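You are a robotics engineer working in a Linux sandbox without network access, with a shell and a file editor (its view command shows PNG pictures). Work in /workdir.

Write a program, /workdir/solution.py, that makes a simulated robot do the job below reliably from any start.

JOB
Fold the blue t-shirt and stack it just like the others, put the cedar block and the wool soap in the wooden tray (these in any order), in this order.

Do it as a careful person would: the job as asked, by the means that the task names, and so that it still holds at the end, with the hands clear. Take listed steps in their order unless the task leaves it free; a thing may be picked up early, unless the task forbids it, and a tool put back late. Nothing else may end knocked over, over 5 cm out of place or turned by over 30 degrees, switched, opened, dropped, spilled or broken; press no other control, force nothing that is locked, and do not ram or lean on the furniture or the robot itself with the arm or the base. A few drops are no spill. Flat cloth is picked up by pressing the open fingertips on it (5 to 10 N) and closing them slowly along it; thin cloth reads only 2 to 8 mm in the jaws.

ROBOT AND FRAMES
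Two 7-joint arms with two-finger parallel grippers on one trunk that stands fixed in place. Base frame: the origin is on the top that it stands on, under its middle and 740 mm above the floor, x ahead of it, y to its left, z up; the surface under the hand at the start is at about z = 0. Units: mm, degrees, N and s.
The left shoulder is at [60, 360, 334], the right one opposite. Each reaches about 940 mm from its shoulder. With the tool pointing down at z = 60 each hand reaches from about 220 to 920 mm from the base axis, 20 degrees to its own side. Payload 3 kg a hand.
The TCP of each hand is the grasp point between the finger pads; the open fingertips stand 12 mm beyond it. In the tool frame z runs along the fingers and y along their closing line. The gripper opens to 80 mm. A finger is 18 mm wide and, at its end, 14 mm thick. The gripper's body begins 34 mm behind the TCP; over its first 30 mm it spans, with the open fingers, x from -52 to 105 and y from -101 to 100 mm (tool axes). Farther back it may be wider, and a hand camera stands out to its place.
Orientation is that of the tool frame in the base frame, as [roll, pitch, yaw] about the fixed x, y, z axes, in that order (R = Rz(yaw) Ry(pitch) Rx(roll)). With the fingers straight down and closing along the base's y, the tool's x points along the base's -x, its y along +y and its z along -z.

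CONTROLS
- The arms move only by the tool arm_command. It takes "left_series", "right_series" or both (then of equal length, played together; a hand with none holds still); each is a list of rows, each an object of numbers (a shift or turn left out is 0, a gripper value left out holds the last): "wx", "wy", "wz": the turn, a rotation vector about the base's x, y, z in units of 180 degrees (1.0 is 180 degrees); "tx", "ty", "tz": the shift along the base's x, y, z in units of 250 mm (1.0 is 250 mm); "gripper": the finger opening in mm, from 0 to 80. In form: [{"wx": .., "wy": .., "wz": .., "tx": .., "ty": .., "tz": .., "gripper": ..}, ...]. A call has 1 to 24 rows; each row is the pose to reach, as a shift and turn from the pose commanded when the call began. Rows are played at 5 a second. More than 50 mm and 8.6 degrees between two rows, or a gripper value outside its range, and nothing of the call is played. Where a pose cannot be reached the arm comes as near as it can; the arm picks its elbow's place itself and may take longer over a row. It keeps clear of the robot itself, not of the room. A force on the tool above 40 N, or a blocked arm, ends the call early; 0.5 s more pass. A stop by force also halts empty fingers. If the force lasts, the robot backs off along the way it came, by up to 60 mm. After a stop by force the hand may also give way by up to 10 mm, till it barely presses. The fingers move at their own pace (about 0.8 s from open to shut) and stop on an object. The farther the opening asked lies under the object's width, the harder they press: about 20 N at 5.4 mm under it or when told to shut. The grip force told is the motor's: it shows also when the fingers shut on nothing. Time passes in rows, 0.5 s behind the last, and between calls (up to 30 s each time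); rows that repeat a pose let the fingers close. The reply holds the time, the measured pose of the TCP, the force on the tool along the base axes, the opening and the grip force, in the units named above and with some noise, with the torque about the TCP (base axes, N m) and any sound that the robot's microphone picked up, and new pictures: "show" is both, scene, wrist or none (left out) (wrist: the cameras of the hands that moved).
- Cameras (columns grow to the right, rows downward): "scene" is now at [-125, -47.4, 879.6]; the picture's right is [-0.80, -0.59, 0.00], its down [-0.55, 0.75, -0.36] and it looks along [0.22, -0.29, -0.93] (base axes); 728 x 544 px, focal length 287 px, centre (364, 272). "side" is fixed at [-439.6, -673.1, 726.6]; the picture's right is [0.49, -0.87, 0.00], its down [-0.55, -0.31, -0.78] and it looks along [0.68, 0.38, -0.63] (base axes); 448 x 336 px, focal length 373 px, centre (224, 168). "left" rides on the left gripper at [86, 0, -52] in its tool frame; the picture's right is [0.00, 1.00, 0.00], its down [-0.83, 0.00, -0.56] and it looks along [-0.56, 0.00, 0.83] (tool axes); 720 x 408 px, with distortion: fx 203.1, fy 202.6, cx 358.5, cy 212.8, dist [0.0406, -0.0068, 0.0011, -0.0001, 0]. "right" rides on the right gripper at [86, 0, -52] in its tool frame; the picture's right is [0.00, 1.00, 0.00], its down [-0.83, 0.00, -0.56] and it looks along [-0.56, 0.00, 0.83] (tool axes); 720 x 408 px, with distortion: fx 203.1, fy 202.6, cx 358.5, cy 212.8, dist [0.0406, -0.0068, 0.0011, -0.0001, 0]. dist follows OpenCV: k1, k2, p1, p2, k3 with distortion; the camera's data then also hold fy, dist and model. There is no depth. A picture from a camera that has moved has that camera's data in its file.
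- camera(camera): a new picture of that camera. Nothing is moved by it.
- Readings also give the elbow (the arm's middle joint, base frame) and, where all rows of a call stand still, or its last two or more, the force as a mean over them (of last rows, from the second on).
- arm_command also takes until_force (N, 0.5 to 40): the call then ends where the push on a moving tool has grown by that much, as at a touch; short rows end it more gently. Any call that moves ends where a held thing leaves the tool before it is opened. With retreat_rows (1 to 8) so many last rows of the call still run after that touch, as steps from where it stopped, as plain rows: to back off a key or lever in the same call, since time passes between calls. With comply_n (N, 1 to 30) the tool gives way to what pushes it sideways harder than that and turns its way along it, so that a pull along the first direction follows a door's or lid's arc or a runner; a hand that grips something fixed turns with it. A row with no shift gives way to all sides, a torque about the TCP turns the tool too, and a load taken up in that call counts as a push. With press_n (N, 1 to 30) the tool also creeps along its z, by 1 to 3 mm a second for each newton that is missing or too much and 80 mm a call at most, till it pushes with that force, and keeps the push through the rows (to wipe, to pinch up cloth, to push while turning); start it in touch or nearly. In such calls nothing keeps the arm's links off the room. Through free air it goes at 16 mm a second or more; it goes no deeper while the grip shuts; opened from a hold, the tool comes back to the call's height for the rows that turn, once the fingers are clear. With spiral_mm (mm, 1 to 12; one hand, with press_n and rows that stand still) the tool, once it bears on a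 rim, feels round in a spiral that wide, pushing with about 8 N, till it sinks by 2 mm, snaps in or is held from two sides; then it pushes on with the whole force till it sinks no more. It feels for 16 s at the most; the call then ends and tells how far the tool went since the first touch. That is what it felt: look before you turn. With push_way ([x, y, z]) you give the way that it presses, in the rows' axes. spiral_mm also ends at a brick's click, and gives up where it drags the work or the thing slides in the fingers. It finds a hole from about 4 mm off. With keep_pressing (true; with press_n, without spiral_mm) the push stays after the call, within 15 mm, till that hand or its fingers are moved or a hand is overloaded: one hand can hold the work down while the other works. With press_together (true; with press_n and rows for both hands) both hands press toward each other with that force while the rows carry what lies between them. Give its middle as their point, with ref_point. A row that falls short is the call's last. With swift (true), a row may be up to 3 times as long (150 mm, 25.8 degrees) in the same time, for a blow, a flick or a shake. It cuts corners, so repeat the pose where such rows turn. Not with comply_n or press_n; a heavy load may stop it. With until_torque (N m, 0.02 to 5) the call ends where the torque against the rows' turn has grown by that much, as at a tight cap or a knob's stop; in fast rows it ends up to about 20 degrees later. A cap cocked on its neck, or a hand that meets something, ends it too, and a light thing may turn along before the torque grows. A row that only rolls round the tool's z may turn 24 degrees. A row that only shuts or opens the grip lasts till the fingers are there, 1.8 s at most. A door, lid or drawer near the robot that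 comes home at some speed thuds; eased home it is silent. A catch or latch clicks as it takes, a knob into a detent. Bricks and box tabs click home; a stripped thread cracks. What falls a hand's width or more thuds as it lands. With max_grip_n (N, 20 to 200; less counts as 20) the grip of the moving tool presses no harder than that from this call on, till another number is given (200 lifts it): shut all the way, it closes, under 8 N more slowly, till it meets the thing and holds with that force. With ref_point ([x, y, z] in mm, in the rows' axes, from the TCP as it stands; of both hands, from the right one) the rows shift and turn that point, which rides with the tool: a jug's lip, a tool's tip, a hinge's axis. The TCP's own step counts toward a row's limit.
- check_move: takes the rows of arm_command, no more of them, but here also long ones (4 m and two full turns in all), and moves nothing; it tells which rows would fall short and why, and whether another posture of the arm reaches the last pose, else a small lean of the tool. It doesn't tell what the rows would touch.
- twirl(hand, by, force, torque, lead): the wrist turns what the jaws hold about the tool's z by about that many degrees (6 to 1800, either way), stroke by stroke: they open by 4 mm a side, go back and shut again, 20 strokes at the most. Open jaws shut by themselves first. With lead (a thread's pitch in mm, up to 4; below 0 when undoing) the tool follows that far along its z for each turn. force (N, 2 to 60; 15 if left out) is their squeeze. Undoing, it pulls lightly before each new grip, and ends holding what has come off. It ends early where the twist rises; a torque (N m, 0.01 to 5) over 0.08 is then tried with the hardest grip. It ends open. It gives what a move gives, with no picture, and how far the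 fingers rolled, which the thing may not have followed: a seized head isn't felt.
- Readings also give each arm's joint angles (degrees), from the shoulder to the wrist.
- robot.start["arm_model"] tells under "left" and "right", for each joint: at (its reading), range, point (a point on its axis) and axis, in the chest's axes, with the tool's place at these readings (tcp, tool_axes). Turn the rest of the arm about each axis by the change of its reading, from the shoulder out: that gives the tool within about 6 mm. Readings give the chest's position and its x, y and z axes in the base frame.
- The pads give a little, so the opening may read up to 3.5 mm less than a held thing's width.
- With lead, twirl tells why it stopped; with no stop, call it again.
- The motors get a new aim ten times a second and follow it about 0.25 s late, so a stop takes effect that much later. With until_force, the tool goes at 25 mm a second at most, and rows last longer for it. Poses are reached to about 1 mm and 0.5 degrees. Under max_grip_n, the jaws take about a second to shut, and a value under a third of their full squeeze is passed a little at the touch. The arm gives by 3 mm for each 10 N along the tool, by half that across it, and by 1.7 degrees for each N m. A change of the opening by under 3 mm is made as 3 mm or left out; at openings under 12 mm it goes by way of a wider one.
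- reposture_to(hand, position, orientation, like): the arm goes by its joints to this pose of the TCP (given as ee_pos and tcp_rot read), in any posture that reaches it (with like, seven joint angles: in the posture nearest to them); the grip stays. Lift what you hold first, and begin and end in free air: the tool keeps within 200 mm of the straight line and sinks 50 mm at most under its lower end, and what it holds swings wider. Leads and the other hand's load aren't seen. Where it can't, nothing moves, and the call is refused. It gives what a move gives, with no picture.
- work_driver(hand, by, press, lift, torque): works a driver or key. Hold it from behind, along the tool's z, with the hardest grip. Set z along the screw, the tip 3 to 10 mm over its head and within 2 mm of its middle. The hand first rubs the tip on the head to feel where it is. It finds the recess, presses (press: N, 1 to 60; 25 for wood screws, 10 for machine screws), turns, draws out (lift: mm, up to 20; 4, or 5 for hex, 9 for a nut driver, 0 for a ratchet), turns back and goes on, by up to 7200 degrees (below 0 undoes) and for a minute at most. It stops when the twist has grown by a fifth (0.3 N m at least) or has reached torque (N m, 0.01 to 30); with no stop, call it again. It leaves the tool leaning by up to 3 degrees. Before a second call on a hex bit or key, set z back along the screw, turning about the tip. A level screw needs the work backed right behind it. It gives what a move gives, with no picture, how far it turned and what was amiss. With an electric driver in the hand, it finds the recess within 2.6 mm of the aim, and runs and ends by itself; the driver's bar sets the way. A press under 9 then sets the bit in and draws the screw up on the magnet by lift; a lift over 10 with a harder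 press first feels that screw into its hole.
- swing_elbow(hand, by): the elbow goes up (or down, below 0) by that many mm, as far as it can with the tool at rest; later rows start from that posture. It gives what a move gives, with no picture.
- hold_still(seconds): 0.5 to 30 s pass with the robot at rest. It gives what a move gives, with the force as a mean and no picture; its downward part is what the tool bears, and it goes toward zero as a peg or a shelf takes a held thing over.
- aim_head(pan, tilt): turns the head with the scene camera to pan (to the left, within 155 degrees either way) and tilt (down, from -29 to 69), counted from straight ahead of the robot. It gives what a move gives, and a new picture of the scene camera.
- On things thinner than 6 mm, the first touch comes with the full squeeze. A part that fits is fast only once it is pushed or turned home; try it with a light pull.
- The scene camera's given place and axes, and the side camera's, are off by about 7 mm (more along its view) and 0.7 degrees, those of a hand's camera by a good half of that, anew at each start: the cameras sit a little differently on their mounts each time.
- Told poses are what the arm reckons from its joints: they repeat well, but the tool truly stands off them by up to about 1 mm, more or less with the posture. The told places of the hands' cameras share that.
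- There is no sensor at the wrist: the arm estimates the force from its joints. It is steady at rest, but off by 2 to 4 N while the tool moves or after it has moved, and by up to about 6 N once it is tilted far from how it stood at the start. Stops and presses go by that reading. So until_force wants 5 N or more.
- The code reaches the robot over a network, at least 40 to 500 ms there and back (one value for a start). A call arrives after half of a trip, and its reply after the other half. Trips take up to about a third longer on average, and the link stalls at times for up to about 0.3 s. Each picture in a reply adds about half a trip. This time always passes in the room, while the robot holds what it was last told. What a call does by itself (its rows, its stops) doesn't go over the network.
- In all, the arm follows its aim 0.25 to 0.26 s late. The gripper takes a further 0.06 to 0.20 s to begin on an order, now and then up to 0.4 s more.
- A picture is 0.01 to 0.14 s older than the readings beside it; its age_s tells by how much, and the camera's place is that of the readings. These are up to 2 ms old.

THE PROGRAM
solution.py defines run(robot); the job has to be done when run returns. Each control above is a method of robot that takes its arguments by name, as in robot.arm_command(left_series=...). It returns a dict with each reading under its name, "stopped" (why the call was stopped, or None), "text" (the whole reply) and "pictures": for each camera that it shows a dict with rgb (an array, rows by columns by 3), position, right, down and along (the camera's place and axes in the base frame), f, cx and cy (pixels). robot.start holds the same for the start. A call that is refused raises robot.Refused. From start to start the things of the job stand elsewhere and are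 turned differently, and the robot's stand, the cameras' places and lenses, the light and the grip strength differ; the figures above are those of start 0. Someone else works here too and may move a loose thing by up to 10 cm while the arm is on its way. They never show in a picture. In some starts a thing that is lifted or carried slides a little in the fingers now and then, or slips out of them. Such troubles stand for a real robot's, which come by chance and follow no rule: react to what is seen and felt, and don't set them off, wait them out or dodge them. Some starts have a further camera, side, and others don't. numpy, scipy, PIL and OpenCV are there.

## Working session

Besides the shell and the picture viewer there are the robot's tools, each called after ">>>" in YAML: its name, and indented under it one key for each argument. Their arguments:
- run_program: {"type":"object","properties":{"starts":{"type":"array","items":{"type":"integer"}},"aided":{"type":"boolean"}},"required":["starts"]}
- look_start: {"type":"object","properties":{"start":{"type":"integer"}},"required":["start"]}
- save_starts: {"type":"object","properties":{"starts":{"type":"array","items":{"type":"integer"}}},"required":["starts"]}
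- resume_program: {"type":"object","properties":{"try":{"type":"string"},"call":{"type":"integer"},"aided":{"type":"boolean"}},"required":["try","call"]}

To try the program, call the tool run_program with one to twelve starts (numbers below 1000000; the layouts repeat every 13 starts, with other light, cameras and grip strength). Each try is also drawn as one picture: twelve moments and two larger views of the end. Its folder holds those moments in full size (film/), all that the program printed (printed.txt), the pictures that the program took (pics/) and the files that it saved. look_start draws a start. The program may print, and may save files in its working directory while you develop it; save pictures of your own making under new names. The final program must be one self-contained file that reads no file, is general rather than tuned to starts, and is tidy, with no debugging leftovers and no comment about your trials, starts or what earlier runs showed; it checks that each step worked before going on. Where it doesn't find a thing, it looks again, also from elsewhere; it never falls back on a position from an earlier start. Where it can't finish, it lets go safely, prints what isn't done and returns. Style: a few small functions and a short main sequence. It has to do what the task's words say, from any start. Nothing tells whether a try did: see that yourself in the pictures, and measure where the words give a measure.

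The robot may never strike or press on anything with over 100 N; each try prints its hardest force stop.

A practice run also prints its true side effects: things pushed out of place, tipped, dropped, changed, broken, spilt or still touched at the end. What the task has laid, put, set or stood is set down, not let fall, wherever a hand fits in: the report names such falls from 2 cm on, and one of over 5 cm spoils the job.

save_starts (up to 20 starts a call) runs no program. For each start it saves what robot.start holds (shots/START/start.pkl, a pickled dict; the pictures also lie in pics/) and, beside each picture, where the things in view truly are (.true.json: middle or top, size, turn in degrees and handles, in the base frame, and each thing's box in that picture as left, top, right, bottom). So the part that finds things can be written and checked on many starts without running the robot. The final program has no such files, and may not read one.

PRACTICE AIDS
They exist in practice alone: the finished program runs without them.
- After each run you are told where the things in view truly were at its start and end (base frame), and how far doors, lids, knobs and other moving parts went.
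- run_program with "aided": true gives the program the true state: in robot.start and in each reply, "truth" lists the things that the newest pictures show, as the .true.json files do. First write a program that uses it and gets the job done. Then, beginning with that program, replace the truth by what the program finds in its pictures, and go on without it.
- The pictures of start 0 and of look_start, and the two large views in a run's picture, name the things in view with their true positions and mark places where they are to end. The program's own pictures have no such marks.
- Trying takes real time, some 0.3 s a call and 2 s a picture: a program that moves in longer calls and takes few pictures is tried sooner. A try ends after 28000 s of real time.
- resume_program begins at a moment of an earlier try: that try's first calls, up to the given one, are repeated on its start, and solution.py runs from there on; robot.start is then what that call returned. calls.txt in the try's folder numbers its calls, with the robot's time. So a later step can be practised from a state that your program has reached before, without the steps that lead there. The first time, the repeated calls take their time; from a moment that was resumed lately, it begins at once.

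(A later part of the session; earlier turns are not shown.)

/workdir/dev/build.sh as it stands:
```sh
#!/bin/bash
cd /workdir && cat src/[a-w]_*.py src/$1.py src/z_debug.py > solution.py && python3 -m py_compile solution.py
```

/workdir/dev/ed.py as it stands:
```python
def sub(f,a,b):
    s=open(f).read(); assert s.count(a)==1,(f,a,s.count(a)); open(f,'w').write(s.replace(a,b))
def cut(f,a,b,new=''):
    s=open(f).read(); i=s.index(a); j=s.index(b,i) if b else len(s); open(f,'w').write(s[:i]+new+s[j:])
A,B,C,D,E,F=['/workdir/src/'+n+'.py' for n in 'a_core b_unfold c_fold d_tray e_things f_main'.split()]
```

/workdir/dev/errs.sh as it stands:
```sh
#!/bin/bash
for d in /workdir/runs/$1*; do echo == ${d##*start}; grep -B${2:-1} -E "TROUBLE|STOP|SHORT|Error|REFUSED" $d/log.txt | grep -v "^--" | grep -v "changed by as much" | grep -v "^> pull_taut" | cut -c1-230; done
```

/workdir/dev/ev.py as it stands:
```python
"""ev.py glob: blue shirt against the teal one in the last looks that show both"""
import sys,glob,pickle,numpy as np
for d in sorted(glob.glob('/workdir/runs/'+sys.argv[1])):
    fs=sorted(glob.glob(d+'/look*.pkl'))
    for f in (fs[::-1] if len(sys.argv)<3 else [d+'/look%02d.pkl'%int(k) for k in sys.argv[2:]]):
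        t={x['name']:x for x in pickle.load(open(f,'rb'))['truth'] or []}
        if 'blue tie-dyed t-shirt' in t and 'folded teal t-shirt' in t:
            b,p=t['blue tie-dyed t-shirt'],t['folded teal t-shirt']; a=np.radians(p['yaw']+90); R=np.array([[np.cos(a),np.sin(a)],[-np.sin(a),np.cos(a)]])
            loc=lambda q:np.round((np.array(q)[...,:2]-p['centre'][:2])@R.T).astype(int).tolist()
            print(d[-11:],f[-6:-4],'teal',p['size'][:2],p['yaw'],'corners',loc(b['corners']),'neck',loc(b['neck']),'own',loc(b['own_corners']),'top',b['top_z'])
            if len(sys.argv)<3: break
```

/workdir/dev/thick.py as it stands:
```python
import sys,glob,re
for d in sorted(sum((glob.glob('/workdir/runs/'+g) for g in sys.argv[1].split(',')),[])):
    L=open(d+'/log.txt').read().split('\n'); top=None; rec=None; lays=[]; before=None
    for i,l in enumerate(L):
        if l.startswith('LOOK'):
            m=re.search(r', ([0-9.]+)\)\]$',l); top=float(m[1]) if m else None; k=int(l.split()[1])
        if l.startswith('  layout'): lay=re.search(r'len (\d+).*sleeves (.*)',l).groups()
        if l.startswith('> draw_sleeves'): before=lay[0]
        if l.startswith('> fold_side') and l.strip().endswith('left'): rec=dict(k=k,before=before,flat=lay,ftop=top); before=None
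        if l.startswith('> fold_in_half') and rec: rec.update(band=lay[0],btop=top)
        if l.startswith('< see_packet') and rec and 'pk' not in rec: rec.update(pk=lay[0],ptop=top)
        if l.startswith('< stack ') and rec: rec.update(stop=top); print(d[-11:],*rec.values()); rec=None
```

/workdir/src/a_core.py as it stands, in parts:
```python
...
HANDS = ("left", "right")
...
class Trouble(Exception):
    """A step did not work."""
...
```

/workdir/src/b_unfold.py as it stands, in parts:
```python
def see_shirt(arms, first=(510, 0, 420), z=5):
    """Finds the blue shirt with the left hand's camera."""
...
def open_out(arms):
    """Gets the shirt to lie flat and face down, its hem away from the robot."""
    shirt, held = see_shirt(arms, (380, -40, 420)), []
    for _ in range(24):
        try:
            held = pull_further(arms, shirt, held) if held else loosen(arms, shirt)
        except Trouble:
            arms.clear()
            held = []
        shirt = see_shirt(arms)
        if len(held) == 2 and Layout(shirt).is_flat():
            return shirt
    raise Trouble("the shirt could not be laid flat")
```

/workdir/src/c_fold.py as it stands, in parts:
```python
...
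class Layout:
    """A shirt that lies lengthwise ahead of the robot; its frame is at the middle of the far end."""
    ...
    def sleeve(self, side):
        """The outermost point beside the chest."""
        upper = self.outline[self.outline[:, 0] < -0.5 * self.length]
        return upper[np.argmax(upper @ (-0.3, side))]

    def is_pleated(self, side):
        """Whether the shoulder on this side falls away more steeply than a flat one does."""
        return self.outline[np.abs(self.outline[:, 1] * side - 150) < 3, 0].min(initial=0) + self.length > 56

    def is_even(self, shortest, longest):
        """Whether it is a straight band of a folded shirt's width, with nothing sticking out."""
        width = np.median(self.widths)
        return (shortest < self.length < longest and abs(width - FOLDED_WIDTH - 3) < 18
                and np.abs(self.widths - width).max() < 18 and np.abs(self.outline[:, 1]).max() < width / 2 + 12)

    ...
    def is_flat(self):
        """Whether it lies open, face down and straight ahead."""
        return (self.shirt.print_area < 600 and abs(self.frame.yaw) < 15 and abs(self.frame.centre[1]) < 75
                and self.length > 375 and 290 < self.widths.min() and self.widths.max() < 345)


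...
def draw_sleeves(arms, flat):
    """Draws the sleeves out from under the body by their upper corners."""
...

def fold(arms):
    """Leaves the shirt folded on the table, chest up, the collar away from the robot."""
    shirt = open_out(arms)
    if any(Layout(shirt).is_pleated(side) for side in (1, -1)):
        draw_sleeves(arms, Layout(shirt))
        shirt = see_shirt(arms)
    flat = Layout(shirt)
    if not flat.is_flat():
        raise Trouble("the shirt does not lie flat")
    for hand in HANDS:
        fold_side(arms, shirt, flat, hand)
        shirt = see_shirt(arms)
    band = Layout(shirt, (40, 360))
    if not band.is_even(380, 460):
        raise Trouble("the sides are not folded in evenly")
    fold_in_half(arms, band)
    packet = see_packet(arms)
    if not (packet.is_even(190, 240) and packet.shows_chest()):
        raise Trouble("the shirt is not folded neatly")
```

View /workdir/pics/u.png

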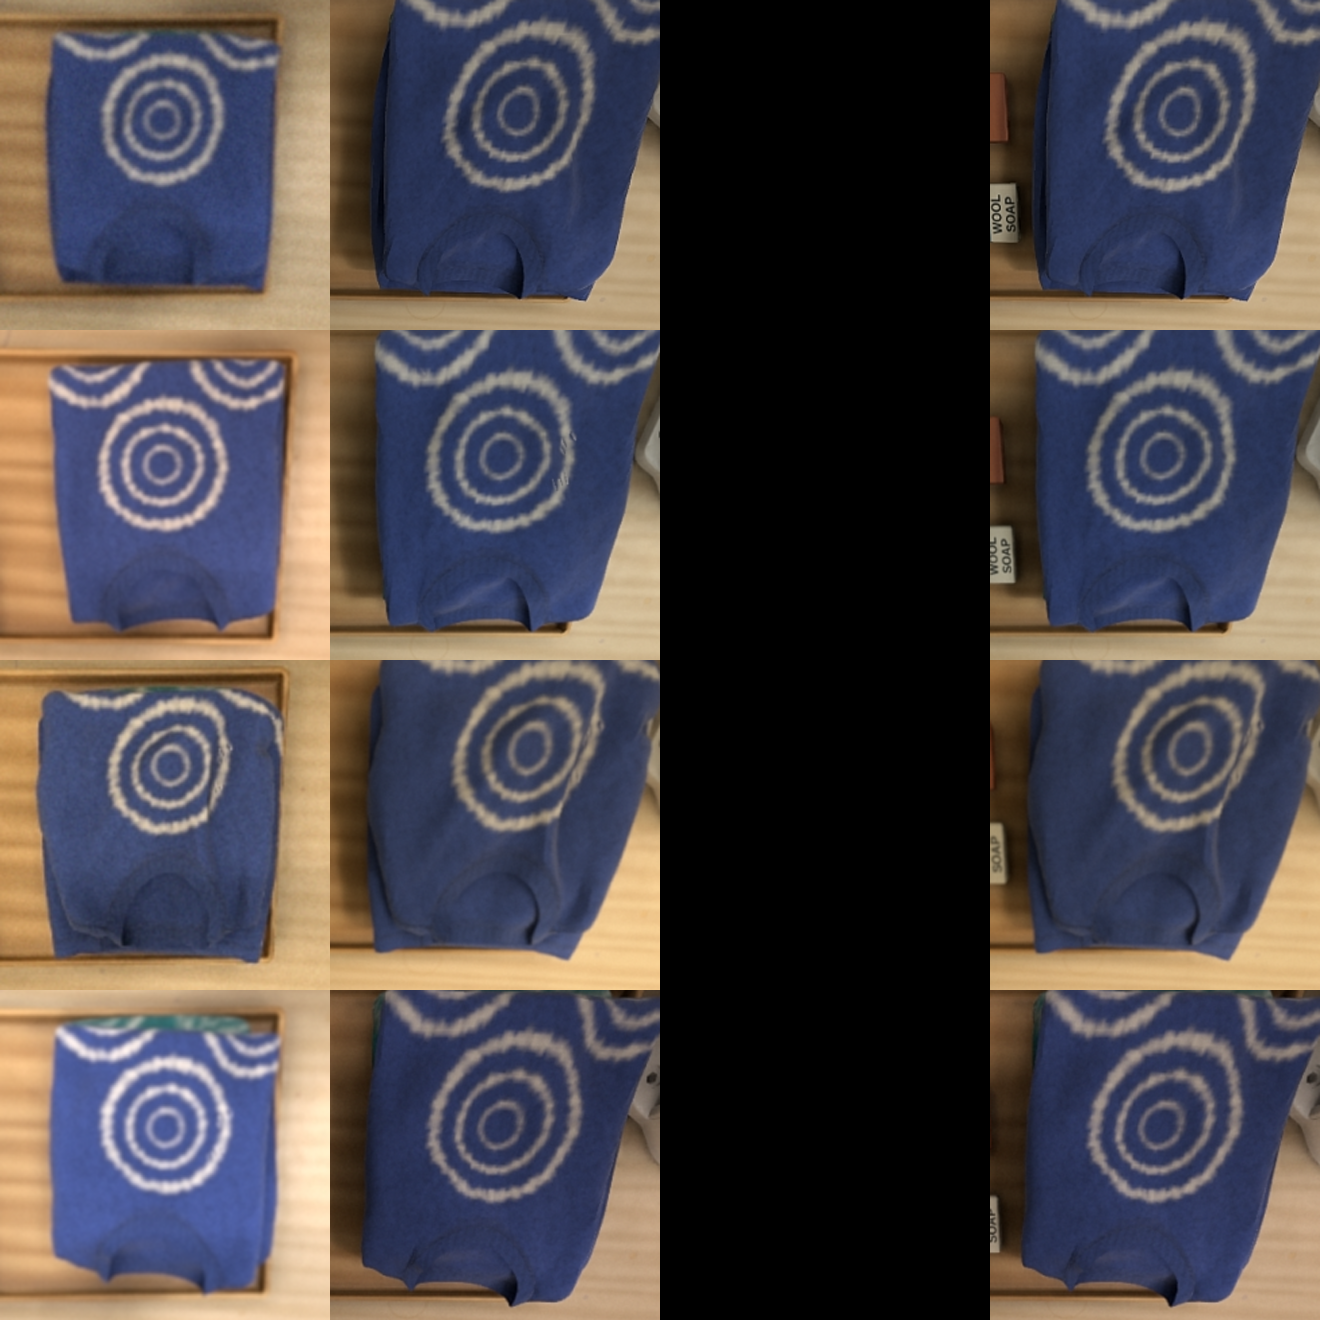

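```bash
cd /workdir && python3 - <<'EOF'
exec(open('dev/ed.py').read())
cut(C,'    def is_pleated','    def is_even','''    def has_sleeves_out(self):
        return all(self.sleeve(side)[1] * side > 200 for side in (1, -1))

''')
sub(C,'abs(self.frame.yaw) < 15 and','abs(self.frame.yaw) < 9 and')
cut(C,'def fold(arms):','    for hand in HANDS:\n        fold_side','''def lay_flat(arms):
    """Gives the layout of the shirt once it lies open, with its sleeves out."""
    flat = open_out(arms)
    for _ in range(2):
        draw_sleeves(arms, flat)
        flat = Layout(see_shirt(arms))
        if not flat.is_flat():
            break
        if flat.has_sleeves_out():
            return flat
    raise Trouble("the shirt does not lie flat")


def fold(arms):
    """Leaves the shirt folded on the table, chest up, the collar away from the robot."""
    flat = lay_flat(arms)
    shirt = flat.shirt
''')
sub(B,'''        if len(held) == 2 and Layout(shirt).is_flat():
            return shirt
''','''        if len(held) == 2 and Layout(shirt).is_flat():
            return Layout(shirt)
''')
EOF
grep -h "layout" runs/03[2-6]*/log.txt | awk '{print $4,$5,$6}' | head -0
for d in runs/03[256]*; do grep -B1 -E "^> (draw_sleeves|fold_side.*left $)" $d/log.txt | grep layout | sed 's/.*centre=\(\[[^]]*\]\) yaw=\([^ ]*\).*/\2/' | tr '\n' ' '; done; echo; dev/build.sh x_all
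```

```text
2.25 7.16 -3.05 1.2 1.64 -2.01 -0.565 -1.04 1.59 -0.754 -1.89 0.811 0.98 3.15 -2.99 -1.22 0.916 2.29 -7.31 0.274 6.58 1.86 5 2.31 2.16 -2.83 0.175 4.13 -1.66 -1.82 -1.7 -1.67 2.26 5.28 -0.794 -2.66 1.23 -0.194 -0.988 -1.27 2.16 4.38 -0.706 -9.76 0.278 0.837 2.91 3.04 
```

>>> run_program:
  starts: [94,95,96,97,98,99,100,101]
  aided: true

```text
start 94: the program ran to its end; ended at 657 s after 271 calls; force stops 0; side effects: none; picture: runs/037_start94/film.png
truly, at the start (base frame, mm): blue tie-dyed t-shirt middle [172.0, -134.0, 32.0], its own corners (two of the hem, then the upper outer ends) [[251.0, -129.0, 1.0], [179.0, -139.0, 1.0], [123.0, -36.0, 1.0], [227.0, -211.0, 1.0]], the middle of its top edge [88.0, -112.0, 5.0], 21% lying open; cedar block middle [285.0, -465.0, 10.0], turned -95.0 degrees; market tray top [107.0, -652.0, 6.0], turned -90.0 degrees; wool soap middle [362.0, -466.0, 10.0], turned -104.0 degrees; folded teal t-shirt middle [103.0, -616.0, 37.0], turned -89.0 degrees; folded purple t-shirt middle [111.0, -614.0, 16.0], turned -90.0 degrees; wooden tray middle [107.0, -652.0, 11.0], turned -90.0 degrees
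truly, at the end (base frame, mm): blue tie-dyed t-shirt middle [105.0, -581.0, 60.0], its own corners (two of the hem, then the upper outer ends) [[198.0, -566.0, 58.0], [199.0, -621.0, 61.0], [134.0, -547.0, 62.0], [83.0, -562.0, 63.0]], the middle of its top edge [217.0, -592.0, 48.0], 28% lying open; cedar block middle [61.0, -731.0, 16.0], turned 179.0 degrees; market tray top [108.0, -623.0, 6.0], turned -91.0 degrees; wool soap middle [151.0, -732.0, 16.0], turned 179.0 degrees; folded teal t-shirt middle [101.0, -588.0, 37.0], turned -90.0 degrees; folded purple t-shirt middle [111.0, -587.0, 16.0], turned -91.0 degrees

start 95: the program ran to its end; ended at 683 s after 281 calls; force stops 0; side effects: none; picture: runs/037_start95/film.png
truly, at the start (base frame, mm): blue tie-dyed t-shirt middle [172.0, -134.0, 32.0], its own corners (two of the hem, then the upper outer ends) [[251.0, -129.0, 1.0], [179.0, -139.0, 1.0], [123.0, -36.0, 1.0], [227.0, -211.0, 1.0]], the middle of its top edge [88.0, -112.0, 5.0], 21% lying open; cedar block middle [284.0, -443.0, 10.0], turned -92.0 degrees; market tray top [103.0, -666.0, 6.0], turned -91.0 degrees; wool soap middle [370.0, -481.0, 10.0], turned -69.0 degrees; folded teal t-shirt middle [100.0, -631.0, 37.0], turned -90.0 degrees; folded purple t-shirt middle [107.0, -630.0, 16.0], turned -91.0 degrees; wooden tray middle [103.0, -666.0, 11.0], turned -91.0 degrees
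truly, at the end (base frame, mm): blue tie-dyed t-shirt middle [100.0, -591.0, 59.0], its own corners (two of the hem, then the upper outer ends) [[192.0, -550.0, 64.0], [196.0, -645.0, 57.0], [111.0, -547.0, 56.0], [85.0, -602.0, 58.0]], the middle of its top edge [206.0, -593.0, 52.0], 29% lying open; cedar block middle [59.0, -736.0, 16.0], turned 180.0 degrees; market tray top [104.0, -634.0, 6.0], turned -90.0 degrees; wool soap middle [149.0, -734.0, 16.0], turned -180.0 degrees; folded teal t-shirt middle [100.0, -598.0, 37.0], turned -89.0 degrees; folded purple t-shirt middle [108.0, -597.0, 16.0], turned -91.0 degrees

start 96: the program ran to its end; ended at 1101 s after 467 calls; force stops 0; side effects: none; picture: runs/037_start96/film.png
truly, at the start (base frame, mm): blue tie-dyed t-shirt middle [172.0, -134.0, 32.0], its own corners (two of the hem, then the upper outer ends) [[251.0, -129.0, 1.0], [179.0, -139.0, 1.0], [123.0, -36.0, 1.0], [227.0, -211.0, 1.0]], the middle of its top edge [88.0, -112.0, 5.0], 21% lying open; cedar block middle [296.0, -481.0, 10.0], turned -96.0 degrees; market tray top [106.0, -631.0, 6.0], turned -89.0 degrees; wool soap middle [400.0, -459.0, 10.0], turned -89.0 degrees; folded teal t-shirt middle [102.0, -595.0, 37.0], turned -89.0 degrees; folded purple t-shirt middle [110.0, -593.0, 16.0], turned -90.0 degrees
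truly, at the end (base frame, mm): blue tie-dyed t-shirt middle [531.0, -36.0, 7.0], its own corners (two of the hem, then the upper outer ends) [[330.0, 134.0, 2.0], [341.0, -173.0, 12.0], [623.0, -278.0, 12.0], [599.0, 188.0, 1.0]], the middle of its top edge [537.0, -50.0, 10.0], 65% lying open; cedar block middle [551.0, -550.0, 10.0], turned -90.0 degrees; market tray top [103.0, -634.0, 6.0], turned -91.0 degrees; wool soap middle [549.0, -671.0, 10.0], turned -90.0 degrees; folded teal t-shirt middle [99.0, -598.0, 37.0], turned -90.0 degrees; folded purple t-shirt middle [107.0, -598.0, 16.0], turned -91.0 degrees

start 97: the program ran to its end; ended at 623 s after 281 calls; force stops 0; side effects: none; picture: runs/037_start97/film.png
truly, at the start (base frame, mm): blue tie-dyed t-shirt middle [172.0, -134.0, 32.0], its own corners (two of the hem, then the upper outer ends) [[251.0, -129.0, 1.0], [179.0, -139.0, 1.0], [123.0, -36.0, 1.0], [227.0, -211.0, 1.0]], the middle of its top edge [88.0, -112.0, 5.0], 21% lying open; cedar block middle [302.0, -465.0, 10.0], turned -86.0 degrees; market tray top [117.0, -648.0, 6.0], turned -90.0 degrees; wool soap middle [366.0, -440.0, 10.0], turned -105.0 degrees
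truly, at the end (base frame, mm): blue tie-dyed t-shirt middle [114.0, -592.0, 60.0], its own corners (two of the hem, then the upper outer ends) [[206.0, -564.0, 58.0], [208.0, -635.0, 54.0], [97.0, -601.0, 53.0], [108.0, -615.0, 67.0]], the middle of its top edge [231.0, -589.0, 51.0], 28% lying open; cedar block middle [77.0, -732.0, 16.0], turned 180.0 degrees; market tray top [120.0, -628.0, 6.0], turned -90.0 degrees; wool soap middle [172.0, -731.0, 16.0], turned -180.0 degrees; folded teal t-shirt middle [117.0, -593.0, 37.0], turned -90.0 degrees; folded purple t-shirt middle [124.0, -592.0, 16.0], turned -91.0 degrees

start 98: the program ran to its end; ended at 613 s after 286 calls; force stops 0; side effects: none; picture: runs/037_start98/film.png
truly, at the start (base frame, mm): blue tie-dyed t-shirt middle [172.0, -134.0, 32.0], its own corners (two of the hem, then the upper outer ends) [[251.0, -129.0, 1.0], [179.0, -139.0, 1.0], [123.0, -36.0, 1.0], [227.0, -211.0, 1.0]], the middle of its top edge [88.0, -112.0, 5.0], 21% lying open; cedar block middle [311.0, -452.0, 10.0], turned -83.0 degrees; market tray top [119.0, -647.0, 6.0], turned -88.0 degrees; wool soap middle [376.0, -474.0, 10.0], turned -95.0 degrees; folded teal t-shirt middle [114.0, -611.0, 37.0], turned -88.0 degrees; folded purple t-shirt middle [124.0, -608.0, 16.0], turned -89.0 degrees; wooden tray middle [119.0, -647.0, 11.0], turned -88.0 degrees
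truly, at the end (base frame, mm): blue tie-dyed t-shirt middle [119.0, -593.0, 60.0], its own corners (two of the hem, then the upper outer ends) [[213.0, -545.0, 59.0], [193.0, -617.0, 53.0], [154.0, -559.0, 53.0], [140.0, -620.0, 67.0]], the middle of its top edge [231.0, -600.0, 48.0], 29% lying open; cedar block middle [75.0, -733.0, 16.0], turned -180.0 degrees; market tray top [120.0, -626.0, 6.0], turned -91.0 degrees; wool soap middle [167.0, -731.0, 16.0], turned -180.0 degrees; folded teal t-shirt middle [117.0, -590.0, 37.0], turned -90.0 degrees; folded purple t-shirt middle [124.0, -589.0, 16.0], turned -91.0 degrees

start 99: the program ran to its end; ended at 740 s after 330 calls; force stops 0; side effects: none; picture: runs/037_start99/film.png
truly, at the start (base frame, mm): blue tie-dyed t-shirt middle [172.0, -134.0, 32.0], its own corners (two of the hem, then the upper outer ends) [[251.0, -129.0, 1.0], [179.0, -139.0, 1.0], [123.0, -36.0, 1.0], [227.0, -211.0, 1.0]], the middle of its top edge [88.0, -112.0, 5.0], 21% lying open; cedar block middle [303.0, -458.0, 10.0], turned -89.0 degrees; market tray top [123.0, -624.0, 6.0], turned -94.0 degrees; wool soap middle [360.0, -444.0, 10.0], turned -95.0 degrees
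truly, at the end (base frame, mm): blue tie-dyed t-shirt middle [118.0, -599.0, 59.0], its own corners (two of the hem, then the upper outer ends) [[196.0, -560.0, 54.0], [204.0, -627.0, 58.0], [74.0, -593.0, 58.0], [153.0, -647.0, 59.0]], the middle of its top edge [236.0, -644.0, 46.0], 31% lying open; cedar block middle [77.0, -734.0, 16.0], turned 180.0 degrees; market tray top [123.0, -629.0, 6.0], turned -90.0 degrees; wool soap middle [170.0, -731.0, 16.0], turned -180.0 degrees; folded teal t-shirt middle [119.0, -593.0, 37.0], turned -90.0 degrees; folded purple t-shirt middle [127.0, -592.0, 16.0], turned -91.0 degrees

start 100: the program ran to its end; ended at 609 s after 281 calls; force stops 0; side effects: none; picture: runs/037_start100/film.png
truly, at the start (base frame, mm): blue tie-dyed t-shirt middle [172.0, -134.0, 32.0], its own corners (two of the hem, then the upper outer ends) [[251.0, -129.0, 1.0], [179.0, -139.0, 1.0], [123.0, -36.0, 1.0], [227.0, -211.0, 1.0]], the middle of its top edge [88.0, -112.0, 5.0], 21% lying open; cedar block middle [289.0, -445.0, 10.0], turned -101.0 degrees; wool soap middle [377.0, -483.0, 10.0], turned -63.0 degrees
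truly, at the end (base frame, mm): blue tie-dyed t-shirt middle [100.0, -582.0, 59.0], its own corners (two of the hem, then the upper outer ends) [[197.0, -541.0, 62.0], [185.0, -608.0, 66.0], [101.0, -552.0, 56.0], [115.0, -620.0, 61.0]], the middle of its top edge [218.0, -584.0, 53.0], 29% lying open; cedar block middle [66.0, -730.0, 16.0], turned -180.0 degrees; market tray top [109.0, -626.0, 6.0], turned -90.0 degrees; wool soap middle [160.0, -726.0, 16.0], turned -180.0 degrees; folded teal t-shirt middle [106.0, -590.0, 37.0], turned -90.0 degrees; folded purple t-shirt middle [113.0, -589.0, 16.0], turned -91.0 degrees

start 101: the program ran to its end; ended at 676 s after 281 calls; force stops 0; side effects: none; picture: runs/037_start101/film.png
truly, at the start (base frame, mm): blue tie-dyed t-shirt middle [172.0, -134.0, 32.0], its own corners (two of the hem, then the upper outer ends) [[251.0, -129.0, 1.0], [179.0, -139.0, 1.0], [123.0, -36.0, 1.0], [227.0, -211.0, 1.0]], the middle of its top edge [88.0, -112.0, 5.0], 21% lying open; cedar block middle [288.0, -447.0, 10.0], turned -100.0 degrees; market tray top [103.0, -644.0, 6.0], turned -90.0 degrees; wool soap middle [366.0, -478.0, 10.0], turned -71.0 degrees; folded teal t-shirt middle [100.0, -608.0, 37.0], turned -89.0 degrees
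truly, at the end (base frame, mm): blue tie-dyed t-shirt middle [99.0, -592.0, 59.0], its own corners (two of the hem, then the upper outer ends) [[194.0, -567.0, 56.0], [190.0, -622.0, 54.0], [130.0, -566.0, 52.0], [114.0, -639.0, 61.0]], the middle of its top edge [217.0, -587.0, 52.0], 28% lying open; cedar block middle [65.0, -729.0, 16.0], turned 179.0 degrees; market tray top [107.0, -631.0, 6.0], turned -90.0 degrees; wool soap middle [159.0, -726.0, 16.0], turned 180.0 degrees; folded teal t-shirt middle [104.0, -595.0, 37.0], turned -90.0 degrees; folded purple t-shirt middle [112.0, -594.0, 16.0], turned -91.0 degrees
```

```bash
cd /workdir && python3 dev/ev.py '037*'; dev/errs.sh 037 0 | cut -c1-160; python3 dev/thick.py '037*'; python3 dev/stages.py '037*' 2.4 0 9; grep -E "^< extent" runs/037*/log.txt | cut -c1-200; grep -E "^> (loosen|drag_out|spread|draw_sleeves|fold_side|fold_in_half|fold |stack|lift_off|set_aside|put_in)|TROUBLE|SHORT|REFUSED|^LOOK" runs/037_start9[69]/log.txt | cut -c10-120 | awk '/LOOK/{printf "L%s ", $2; next} {print}'
```

```text
37_start100 37 teal [189.0, 229.0] -90.0 corners [[-102, 103], [-103, -87], [108, -78], [99, 111]] neck [112, 6] own [[91, 49], [79, -18], [-5, 38], [9, -30]] top 79.0
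37_start101 37 teal [189.0, 229.0] -90.0 corners [[-100, 98], [-103, -87], [93, -96], [105, 94]] neck [113, 8] own [[90, 28], [86, -27], [26, 29], [10, -44]] top 79.0
037_start94 36 teal [189.0, 229.0] -90.0 corners [[-96, 97], [-95, -80], [105, -91], [105, 94]] neck [116, -4] own [[97, 22], [98, -33], [33, 41], [-18, 26]] top 80.0
037_start95 37 teal [189.0, 229.0] -89.0 corners [[-92, 105], [-96, -81], [106, -93], [109, 108]] neck [106, 3] own [[93, 46], [95, -49], [12, 51], [-15, -4]] top 79.0
037_start96 47 teal [189.0, 229.0] -90.0 corners [[240, 699], [369, 399], [535, 326], [524, 842]] neck [341, 447] own [[520, 833], [413, 624], [528, 327], [237, 688]] top 30.0
037_start97 37 teal [189.0, 229.0] -90.0 corners [[-99, 94], [-99, -87], [97, -98], [103, 96]] neck [114, 4] own [[89, 29], [91, -42], [-20, -8], [-9, -22]] top 83.0
037_start98 37 teal [189.0, 229.0] -90.0 corners [[-99, -89], [104, -101], [106, 86], [-92, 96]] neck [114, -10] own [[96, 45], [76, -27], [37, 31], [23, -30]] top 79.0
037_start99 45 teal [189.0, 229.0] -90.0 corners [[-113, -81], [105, -97], [93, 99], [-80, 102]] neck [117, -51] own [[77, 33], [85, -34], [-45, 0], [34, -54]] top 81.0
== 100
== 101
== 94
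== 95
== 96
< TROUBLE pinch the fingers shut on nothing
< TROUBLE spread the fingers shut on nothing
    if r["time"] > _LIMIT: raise SystemError("time cap")
SystemError: time cap
== 97
== 98
== 99
37_start100 8 436 ('431', '[-327, 244] [-313, -250]') 19.0 434 33.0 210 39.0 80.0
37_start101 8 439 ('439', '[-332, 241] [-336, -251]') 18.0 442 32.0 220 42.0 79.0
037_start94 7 431 ('423', '[-292, 221] [-311, -258]') 20.0 429 34.0 202 38.0 80.0
037_start95 8 430 ('408', '[-300, 228] [-310, -253]') 26.0 419 36.0 199 34.0 79.0
037_start96 8 401 ('392', '[-290, 236] [-292, -234]') 22.0 405 41.0 192 51.0 94.0
037_start97 8 432 ('414', '[-317, 242] [-297, -236]') 28.0 422 39.0 212 52.0 83.0
037_start98 8 428 ('416', '[-298, 239] [-319, -244]') 20.0 420 34.0 198 40.0 79.0
037_start99 8 444 ('439', '[-343, 238] [-329, -248]') 23.0 439 36.0 223 49.0 81.0
8
runs/037_start100/log.txt:< extent [[-122, -48], [92, 132]]
runs/037_start100/log.txt:< extent [[-116, -50], [98, 143]]
runs/037_start101/log.txt:< extent [[-121, -55], [99, 130]]
runs/037_start101/log.txt:< extent [[-114, -64], [106, 132]]
runs/037_start94/log.txt:< extent [[-118, -51], [95, 128]]
runs/037_start94/log.txt:< extent [[-108, -52], [102, 131]]
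runs/037_start95/log.txt:< extent [[-107, -55], [102, 121]]
runs/037_start95/log.txt:< extent [[-95, -63], [108, 128]]
runs/037_start96/log.txt:< extent [[-106, -46], [102, 128]]
runs/037_start96/log.txt:< extent [[-87, -48], [114, 138]]
runs/037_start97/log.txt:< extent [[-114, -51], [99, 127]]
runs/037_start97/log.txt:< extent [[-103, -56], [108, 134]]
runs/037_start98/log.txt:< extent [[-118, -48], [94, 128]]
runs/037_start98/log.txt:< extent [[-108, -61], [98, 131]]
runs/037_start99/log.txt:< extent [[-121, -54], [98, 130]]
runs/037_start99/log.txt:< extent [[-119, -70], [113, 136]]
start96/log.txt:> fold  
L1 start96/log.txt:> loosen  Shirt<centre=[169, -122] print_area=3904> 
L2 start96/log.txt:> drag_out  left [170, -122] -60 1 {opening:70,heights:(72,45,16)}
L3 start96/log.txt:> drag_out  right [384, 90] -114 -1 
L4 start96/log.txt:> spread  ([422, 134],[437, -289]) 482 330 
L5 start96/log.txt:> spread  ([369, 104],[632, -211]) 462 330 
L6 start96/log.txt:> spread  ([341, 145],[355, -123]) 297 435 
L7 start96/log.txt:> draw_sleeves  Layout<shirt=Shirt<centre=[437, 8] printed=[] print_area=0> frame=Frame<centre=
L8 start96/log.txt:> fold_side  Shirt<centre=[424, 4] printed=[] print_area=0> Layout<shirt=Shirt<centre=[424, 4] 
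L9 start96/log.txt:> fold_side  Shirt<centre=[427, -32] printed=[] print_area=0> Layout<shirt=Shirt<centre=[424, 4
L10 start96/log.txt:> fold_in_half  Layout<shirt=Shirt<centre=[433, 26] printed=[] print_area=0> frame=Frame<centre
L11 start96/log.txt:> set_aside  wool soap 
L12 L13 start96/log.txt:> set_aside  cedar block 
L14 L15 L16 L17 L18 start96/log.txt:> stack_in_tray  [103, -630] 
L19 L20 L21 start96/log.txt:> stack  Frame<centre=[265, -29] yaw=1 axes=[[1, 0], [0, 1]]> 
L22 L23 L24 L25 start96/log.txt:> lift_off  Frame<centre=[265, -29] yaw=1 axes=[[1, 0], [0, 1]]> 
L26 L27 L28 start96/log.txt:> fold  
L29 start96/log.txt:> loosen  Shirt<centre=[406, 195] print_area=8508> 
L30 start96/log.txt:> drag_out  left [408, 192] -60 1 {opening:70,heights:(72,45,16)}
L31 start96/log.txt:> drag_out  right [391, 151] -98.5 -1 
L32 start96/log.txt:> drag_out  left [520, 80] 74.2 1 
L33 start96/log.txt:> drag_out  right [492, -22] -80 -1 
L34 start96/log.txt:> drag_out  left [416, -33] 110 1 
L35 start96/log.txt:> spread  ([400, -127],[442, 306]) 482 330 
L36 start96/log.txt:> spread  ([356, -118],[619, 222]) 462 330 
L37 start96/log.txt:> drag_out  left [605, 211] 0 -1 
L38 start96/log.txt:> drag_out  left [355, 98] 119 1 
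L39 start96/log.txt:> spread  ([467, -51],[427, 349]) 482 330 
start96/log.txt:< TROUBLE pinch the fingers shut on nothing
start96/log.txt:< TROUBLE spread the fingers shut on nothing
L40 start96/log.txt:> loosen  Shirt<centre=[452, 146] print_area=408> 
L41 start96/log.txt:> drag_out  left [452, 144] -60 1 {opening:70,heights:(72,45,16)}
L42 start96/log.txt:> drag_out  right [373, 13] -114 -1 
L43 start96/log.txt:> spread  ([370, 126],[418, -293]) 482 330 
L44 start96/log.txt:> spread  ([365, 82],[624, -245]) 462 330 
L45 start96/log.txt:> drag_out  left [603, 234] 0 -1 
L46 start96/log.txt:> spread  ([389, 143],[416, -275]) 482 330 
L47 start96/log.txt:> spread  ([627, -231],[362, 85]) 462 330 
start99/log.txt:> fold  
L1 start99/log.txt:> loosen  Shirt<centre=[153, -132] print_area=4076> 
L2 start99/log.txt:> drag_out  left [164, -128] -60 1 {opening:70,heights:(72,45,16)}
L3 start99/log.txt:> drag_out  right [371, 83] -121 -1 
L4 start99/log.txt:> spread  ([430, 120],[413, -307]) 482 330 
L5 start99/log.txt:> spread  ([610, -226],[324, 100]) 462 330 
L6 start99/log.txt:> spread  ([319, 132],[318, -144]) 304 435 
L7 start99/log.txt:> draw_sleeves  Layout<shirt=Shirt<centre=[431, 5] printed=[] print_area=0> frame=Frame<centre=
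L8 start99/log.txt:> fold_side  Shirt<centre=[423, 11] printed=[] print_area=0> Layout<shirt=Shirt<centre=[423, 11
L9 start99/log.txt:> fold_side  Shirt<centre=[424, -30] printed=[] print_area=0> Layout<shirt=Shirt<centre=[423, 1
L10 start99/log.txt:> fold_in_half  Layout<shirt=Shirt<centre=[430, 14] printed=[] print_area=0> frame=Frame<centre
L11 start99/log.txt:> set_aside  wool soap 
L12 L13 start99/log.txt:> set_aside  cedar block 
L14 L15 L16 start99/log.txt:> stack_in_tray  [123, -630] 
L17 L18 L19 start99/log.txt:> stack  Frame<centre=[248, -27] yaw=0 axes=[[1, 0], [0, 1]]> 
L20 L21 L22 L23 L24 L25 start99/log.txt:> put_in_tray  cedar block [123, -630] 
L26 L27 L28 L29 L30 L31 start99/log.txt:> put_in_tray  wool soap [123, -630] 
L32 L33 L34 L35 L36 L37 L38 L39 L40 L41 L42 L43 L44 L45 
```

View /workdir/pics/t.png

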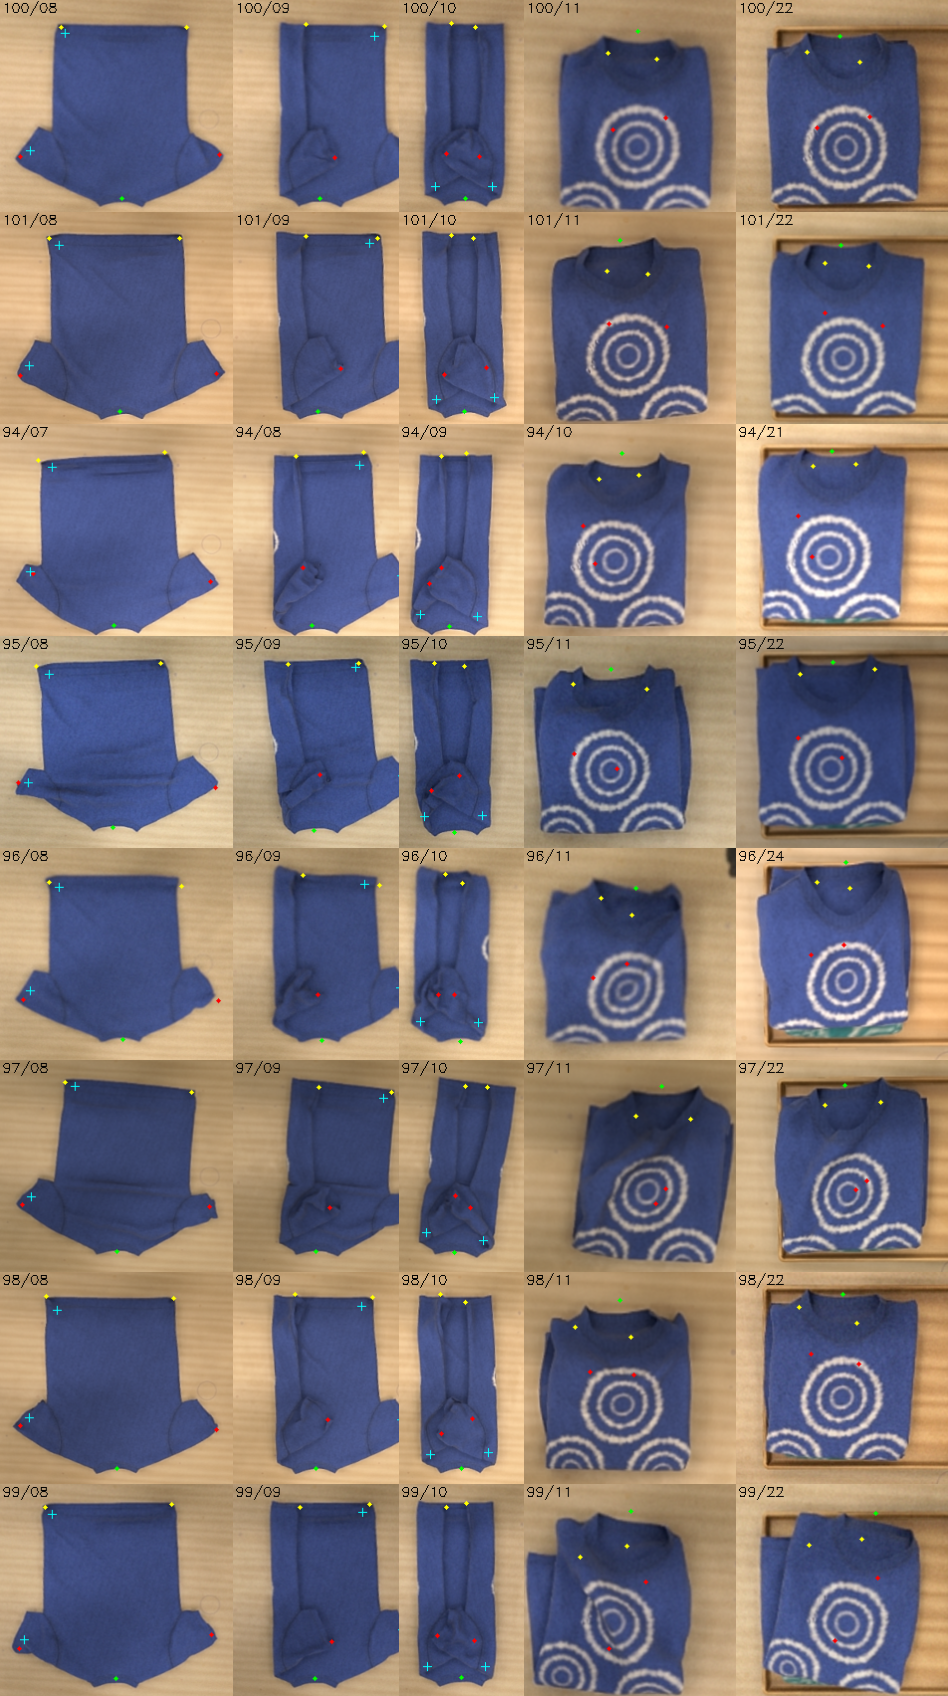

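```bash
cd /workdir && for s in 99 96 97 100; do echo == $s; sed -n '/^> fold_in_half/,/^< see_packet/p' runs/037_start$s/log.txt | head -24 | cut -c1-260 | sed 's/q\[[^]]*\]//g; s/axes=\[\[1, 0\], \[0, 1\]\]//g' | grep -v reposture; done; sed -n '/^> put_in_tray  wool/,$p' runs/037_start99/log.txt | cut -c1-200 | sed 's/q\[[^]]*\]//g; s/axes=\[\[[^>]*//g' | grep -v -E "reposture|^LOOK"
```

```text
== 99
> fold_in_half  Layout<shirt=Shirt<centre=[430, 14] printed=[] print_area=0> frame=Frame<centre=[644, 16] yaw=0.666 > length=439> 
> scoop  {left:((249,80.8),R,[-1, 0]),right:((250,-57.2),R,[-1, 0])} 15 46 
    #125 281   l [225, 80, 50] w45.6 f[1, 0, 1]  r [226, -57, 50] w45.6 f[-1, 0, 0] 
    #126 283   l [225, 79, 16] w45.5 f[0, 1, 6]  r [226, -56, 16] w45.6 f[0, -1, 4] 
    #127 284   l [247, 80, 16] w0.0 f[-1, 1, 8]  r [248, -56, 17] w2.0 f[-4, -2, 5] 
    #128 286   l [228, 80, 49] w53.3 f[1, 0, 0] 
    #129 287   l [228, 80, 16] w53.3 f[0, 1, 8] 
    #130 289   l [254, 80, 17] w0.0 f[-3, 0, 16] 
    #131 290   l [232, 80, 47] w60.3 f[1, 1, 0] 
    #132 292   l [231, 80, 16] w60.1 f[-2, 3, 13] 
    #133 294   l [260, 79, 17] w3.6 f[-2, 0, 10] 
    #134 296   l [214, 80, 24] w3.6 f[1, 0, 1]  r [215, -57, 24] w2.0 f[0, -1, 0] 
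    #135 300   l [618, 85, 36] w3.6 f[0, -1, 1]  r [620, -53, 36] w2.0 f[-2, -1, 0] 
    #136 302   l [643, 84, 69] w25.6 f[0, 0, -1]  r [643, -53, 71] w23.9 f[-1, -2, 0] 
> see_packet  
    #137 303   l [643, 85, 160] w79.5 f[2, 0, 0]  r [643, -52, 160] w79.9 f[-2, -3, -2] 
LOOK 11 #141 [([[596, 63, 7], [610, 4, 10], [480, 26, 12], [565, -21, 11]], [655, -2, 2], 49.0)]
  layout Frame<centre=[646, 32] yaw=2.33 > len 223 widths [196, 202, 202, 200, 192] print 3972.0 sleeves [-188, 97] [-201, -88]
== 96
> fold_in_half  Layout<shirt=Shirt<centre=[433, 26] printed=[] print_area=0> frame=Frame<centre=[631, 22] yaw=-1.1 > length=405> 
> scoop  {left:((271,98.2),R,[-1, 0]),right:((268,-39.7),R,[-1, 0])} 15 46 
    #124 287   l [246, 99, 50] w45.6 f[1, -1, 1]  r [244, -40, 50] w46.0 f[-1, 0, 0] 
    #125 289   l [247, 98, 17] w45.4 f[1, 1, 3]  r [244, -39, 16] w46.0 f[1, -1, 4] 
    #126 291   l [270, 98, 17] w1.2 f[-1, 0, 6]  r [267, -40, 16] w7.0 f[-4, -1, 5] 
    #127 292   l [250, 100, 25] w1.1 f[2, 0, 1]  r [248, -40, 24] w3.9 f[0, 0, 1] 
    #128 297   l [621, 92, 37] w1.1 f[1, -1, 1]  r [619, -47, 36] w3.9 f[-1, 0, 1] 
    #129 298   l [644, 92, 71] w23.1 f[0, 0, 0]  r [643, -47, 69] w25.9 f[0, 1, -2] 
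> see_packet  
    #130 300   l [643, 92, 160] w80.0 f[0, -1, 0]  r [643, -47, 159] w80.0 f[1, 0, -1] 
LOOK 11 #134 [([[626, 37, 6], [604, -3, 7], [524, 47, 6], [542, 4, 14]], [638, -8, 34], 51.0)]
  layout Frame<centre=[638, 23] yaw=1.28 > len 192 widths [172, 180, 176, 172, 172] print 3280.0 sleeves [-180, 85] [-184, -87]
< see_packet Layout<shirt=Shirt<centre=[544, 20] print_area=3280> frame=Frame<centre=[638, 23] yaw=1.28 > length=192>
== 97
> fold_in_half  Layout<shirt=Shirt<centre=[435, -10] printed=[] print_area=0> frame=Frame<centre=[638, -39] yaw=-8.22 > length=422> 
> scoop  {left:((274,83.2),R,[-1, 0]),right:((254,-53.4),R,[-1, 0])} 15 46 
    #124 274   l [249, 86, 51] w45.8 f[-2, 0, -1]  r [230, -50, 50] w46.1 f[1, 0, 0] 
    #125 276   l [249, 86, 17] w45.8 f[-3, 0, 5]  r [230, -50, 16] w46.1 f[-1, 0, 3] 
    #126 278   l [271, 82, 17] w5.2 f[-3, 0, 7]  r [252, -53, 17] w4.9 f[-2, 0, 4] 
    #127 280   l [245, 87, 24] w2.0 f[1, 0, -1]  r [226, -50, 25] w2.6 f[1, 0, 0] 
    #128 284   l [629, 31, 36] w2.0 f[1, 0, -1]  r [610, -105, 36] w2.9 f[-1, 0, 0] 
    #129 286   l [642, 27, 71] w24.1 f[1, -1, -1]  r [639, -110, 70] w24.9 f[1, 0, 0] 
> see_packet  
    #130 288   l [642, 27, 160] w80.0 f[0, 0, 0]  r [639, -109, 160] w80.0 f[0, 0, 0] 
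LOOK 11 #134 [([[618, -8, 13], [614, -78, 8], [506, -33, 5], [525, -46, 21]], [656, -41, 2], 52.0)]
  layout Frame<centre=[646, -46] yaw=-8.15 > len 212 widths [183, 185, 185, 184, 182] print 4252.0 sleeves [-204, 86] [-197, -87]
< see_packet Layout<shirt=Shirt<centre=[541, -32] print_area=4252> frame=Frame<centre=[646, -46] yaw=-8.15 > length=212>
== 100
> fold_in_half  Layout<shirt=Shirt<centre=[419, -7] printed=[] print_area=0> frame=Frame<centre=[630, -9] yaw=-0.379 > length=434> 
> scoop  {left:((241,62.9),R,[-1, 0]),right:((240,-75.1),R,[-1, 0])} 15 46 
    #124 270   l [217, 63, 51] w46.0 f[0, 1, 0]  r [216, -75, 51] w46.0 f[0, 0, -2] 
    #125 271   l [217, 63, 16] w45.8 f[0, 1, 4]  r [215, -75, 17] w45.9 f[-2, -2, 4] 
    #126 273   l [239, 62, 17] w2.1 f[-2, 0, 3]  r [238, -75, 17] w2.4 f[-3, 0, 3] 
    #127 274   l [220, 64, 24] w2.1 f[0, -1, 0]  r [219, -75, 25] w2.4 f[2, -1, -1] 
    #128 278   l [620, 61, 37] w2.1 f[0, 0, 1]  r [619, -78, 37] w2.4 f[0, -3, 0] 
    #129 280   l [643, 60, 70] w24.1 f[0, 0, -2]  r [643, -78, 70] w24.4 f[-1, -1, 1] 
> see_packet  
    #130 281   l [643, 61, 161] w80.0 f[0, 0, -1]  r [643, -79, 161] w80.0 f[0, -1, 0] 
LOOK 11 #134 [([[622, 28, 12], [614, -35, 15], [524, 21, 9], [539, -46, 15]], [650, -11, 2], 39.0)]
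  layout Frame<centre=[636, -6] yaw=0.41 > len 210 widths [186, 190, 190, 188, 186] print 4788.0 sleeves [-199, 92] [-191, -92]
< see_packet Layout<shirt=Shirt<centre=[531, -7] print_area=4788> frame=Frame<centre=[636, -6] yaw=0.41 > length=210>
> put_in_tray  wool soap [123, -630] 
> see_in_tray  [123, -630] 
> see_tray  [123, -630] 
    #259 587   r [430, -479, 299] w79.9 f[-1, -2, 0] 
< see_tray Frame<centre=[122, -627] yaw=0 >
> things_in pic [122, -730] (129,41) 6 
< things_in {cedar block:Frame<centre=[80, -730] yaw=0 >}
< see_in_tray (Frame<centre=[122, -627] yaw=0 >,{cedar block:[-42, -103]})
> pick  wool soap (545,-670) 10 
    #265 601   r [430, -480, 300] w79.9 f[-1, -2, -1] 
> things_in pic (545,-670) 190 
< things_in {wool soap:Frame<centre=[546, -669] yaw=90 >}
> things_in pic [546, -669] 120 
< things_in {wool soap:Frame<centre=[545, -668] yaw=90 >}
    #271 608   r [561, -668, 114] w79.9 f[0, -1, 0] 
    #272 613   r [544, -668, 20] w79.9 f[0, -3, 0] 
    #273 615   r [544, -668, 20] w55.2 f[0, -3, 0] 
< pick -10
> carry  ([472, -627],[372, -730],[170, -730]) R 6 
    #274 620   r [282, -730, 51] w55.2 f[0, 0, 0] 
    #275 622   r [170, -730, 51] w55.2 f[1, -1, -1] 
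    #276 624  STOP(stopped in row 3 (right hand): the force on the tool changed by as much as was asked; the commanded pose now l) r [170, -730, 26] w55.2 f[-3, -1, -1] 
    #277 625   r [170, -730, 26] w71.3 f[-3, -1, -1] 
    #278 626   r [170, -730, 150] w71.3 f[-2, -2, -1] 
< carry True
> see_in_tray  [123, -630] 
> see_tray  [123, -630] 
    #279 628   r [169, -730, 160] w79.9 f[-1, -2, 0] 
    #280 630   r [430, -480, 299] w79.9 f[-2, -2, -2] 
< see_tray Frame<centre=[122, -627] yaw=0 >
> things_in pic [122, -730] (129,41) 6 
< things_in {cedar block:Frame<centre=[80, -730] yaw=0 >}
< see_in_tray (Frame<centre=[122, -627] yaw=0 >,{cedar block:[-42, -103]})
> pick  wool soap [300, -700] 10 
    #286 645   r [430, -479, 300] w79.9 f[0, -2, -1] 
> things_in pic [300, -700] 190 
< things_in {wool soap:Frame<centre=[172, -730] yaw=0 >}
> things_in pic [172, -730] 120 
< things_in {cedar block:Frame<centre=[80, -733] yaw=0 >,wool soap:Frame<centre=[171, -732] yaw=0 >}
    #292 655   r [171, -748, 114] w79.9 f[-1, -2, 1] 
    #293 660   r [171, -732, 21] w79.9 f[0, -1, -1] 
    #294 661   r [171, -732, 20] w55.4 f[-1, -1, -2] 
< pick -10
> carry  ([472, -627],[372, -730],[170, -730]) R 6 
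    #295 667   r [305, -730, 52] w55.4 f[0, -2, 0] 
    #296 669   r [170, -730, 51] w55.4 f[1, -1, -1] 
    #297 670   r [170, -730, 26] w55.4 f[-2, -1, 0] 
    #298 672   r [170, -730, 26] w71.5 f[-2, -1, 0] 
    #299 673   r [170, -730, 150] w71.5 f[-1, -1, -2] 
< carry True
> see_in_tray  [123, -630] 
> see_tray  [123, -630] 
    #300 674   r [171, -730, 160] w79.9 f[0, 0, -2] 
    #301 677   r [431, -479, 300] w79.9 f[0, -1, -1] 
< see_tray Frame<centre=[122, -628] yaw=0 >
> things_in pic [122, -731] (129,41) 6 
< things_in {cedar block:Frame<centre=[80, -729] yaw=0 >}
< see_in_tray (Frame<centre=[122, -628] yaw=0 >,{cedar block:[-42, -102]})
> pick  wool soap [300, -700] 10 
    #307 691   r [430, -480, 300] w79.9 f[-2, -3, 1] 
> things_in pic [300, -700] 190 
< things_in {wool soap:Frame<centre=[172, -730] yaw=0 >}
> things_in pic [172, -730] 120 
< things_in {cedar block:Frame<centre=[80, -733] yaw=0 >,wool soap:Frame<centre=[171, -730] yaw=0 >}
    #313 702   r [171, -747, 114] w79.9 f[-1, 0, 1] 
    #314 706   r [171, -730, 21] w79.9 f[0, 0, -1] 
    #315 708   r [171, -730, 21] w55.4 f[0, 0, -1] 
< pick -10
> carry  ([472, -628],[372, -731],[170, -731]) R 6 
    #316 713   r [304, -731, 51] w55.4 f[0, -2, 0] 
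    #317 715   r [170, -730, 52] w55.4 f[1, -1, 0] 
    #318 717   r [170, -731, 26] w55.4 f[0, -1, -1] 
    #319 718   r [170, -731, 26] w71.5 f[0, -2, 0] 
    #320 719   r [170, -731, 150] w71.5 f[0, -2, 0] 
< carry True
> see_in_tray  [123, -630] 
> see_tray  [123, -630] 
    #321 721   r [170, -731, 161] w79.9 f[0, 0, 0] 
    #322 723   r [430, -480, 301] w79.9 f[-1, -2, 0] 
< see_tray Frame<centre=[121, -627] yaw=0 >
> things_in pic [121, -730] (129,41) 6 
< things_in {cedar block:Frame<centre=[81, -730] yaw=0 >,wool soap:Frame<centre=[170, -730] yaw=0 >}
< see_in_tray (Frame<centre=[121, -627] yaw=0 >,{cedar block:[-40, -103],wool soap:[48, -103]})
    #328 736   l [430, 480, 300] w79.5 f[1, 1, 1]  r [191, -677, 220] w79.9 f[0, -2, 0] 
    #329 738   r [430, -479, 300] w79.9 f[-1, -2, -1] 
```

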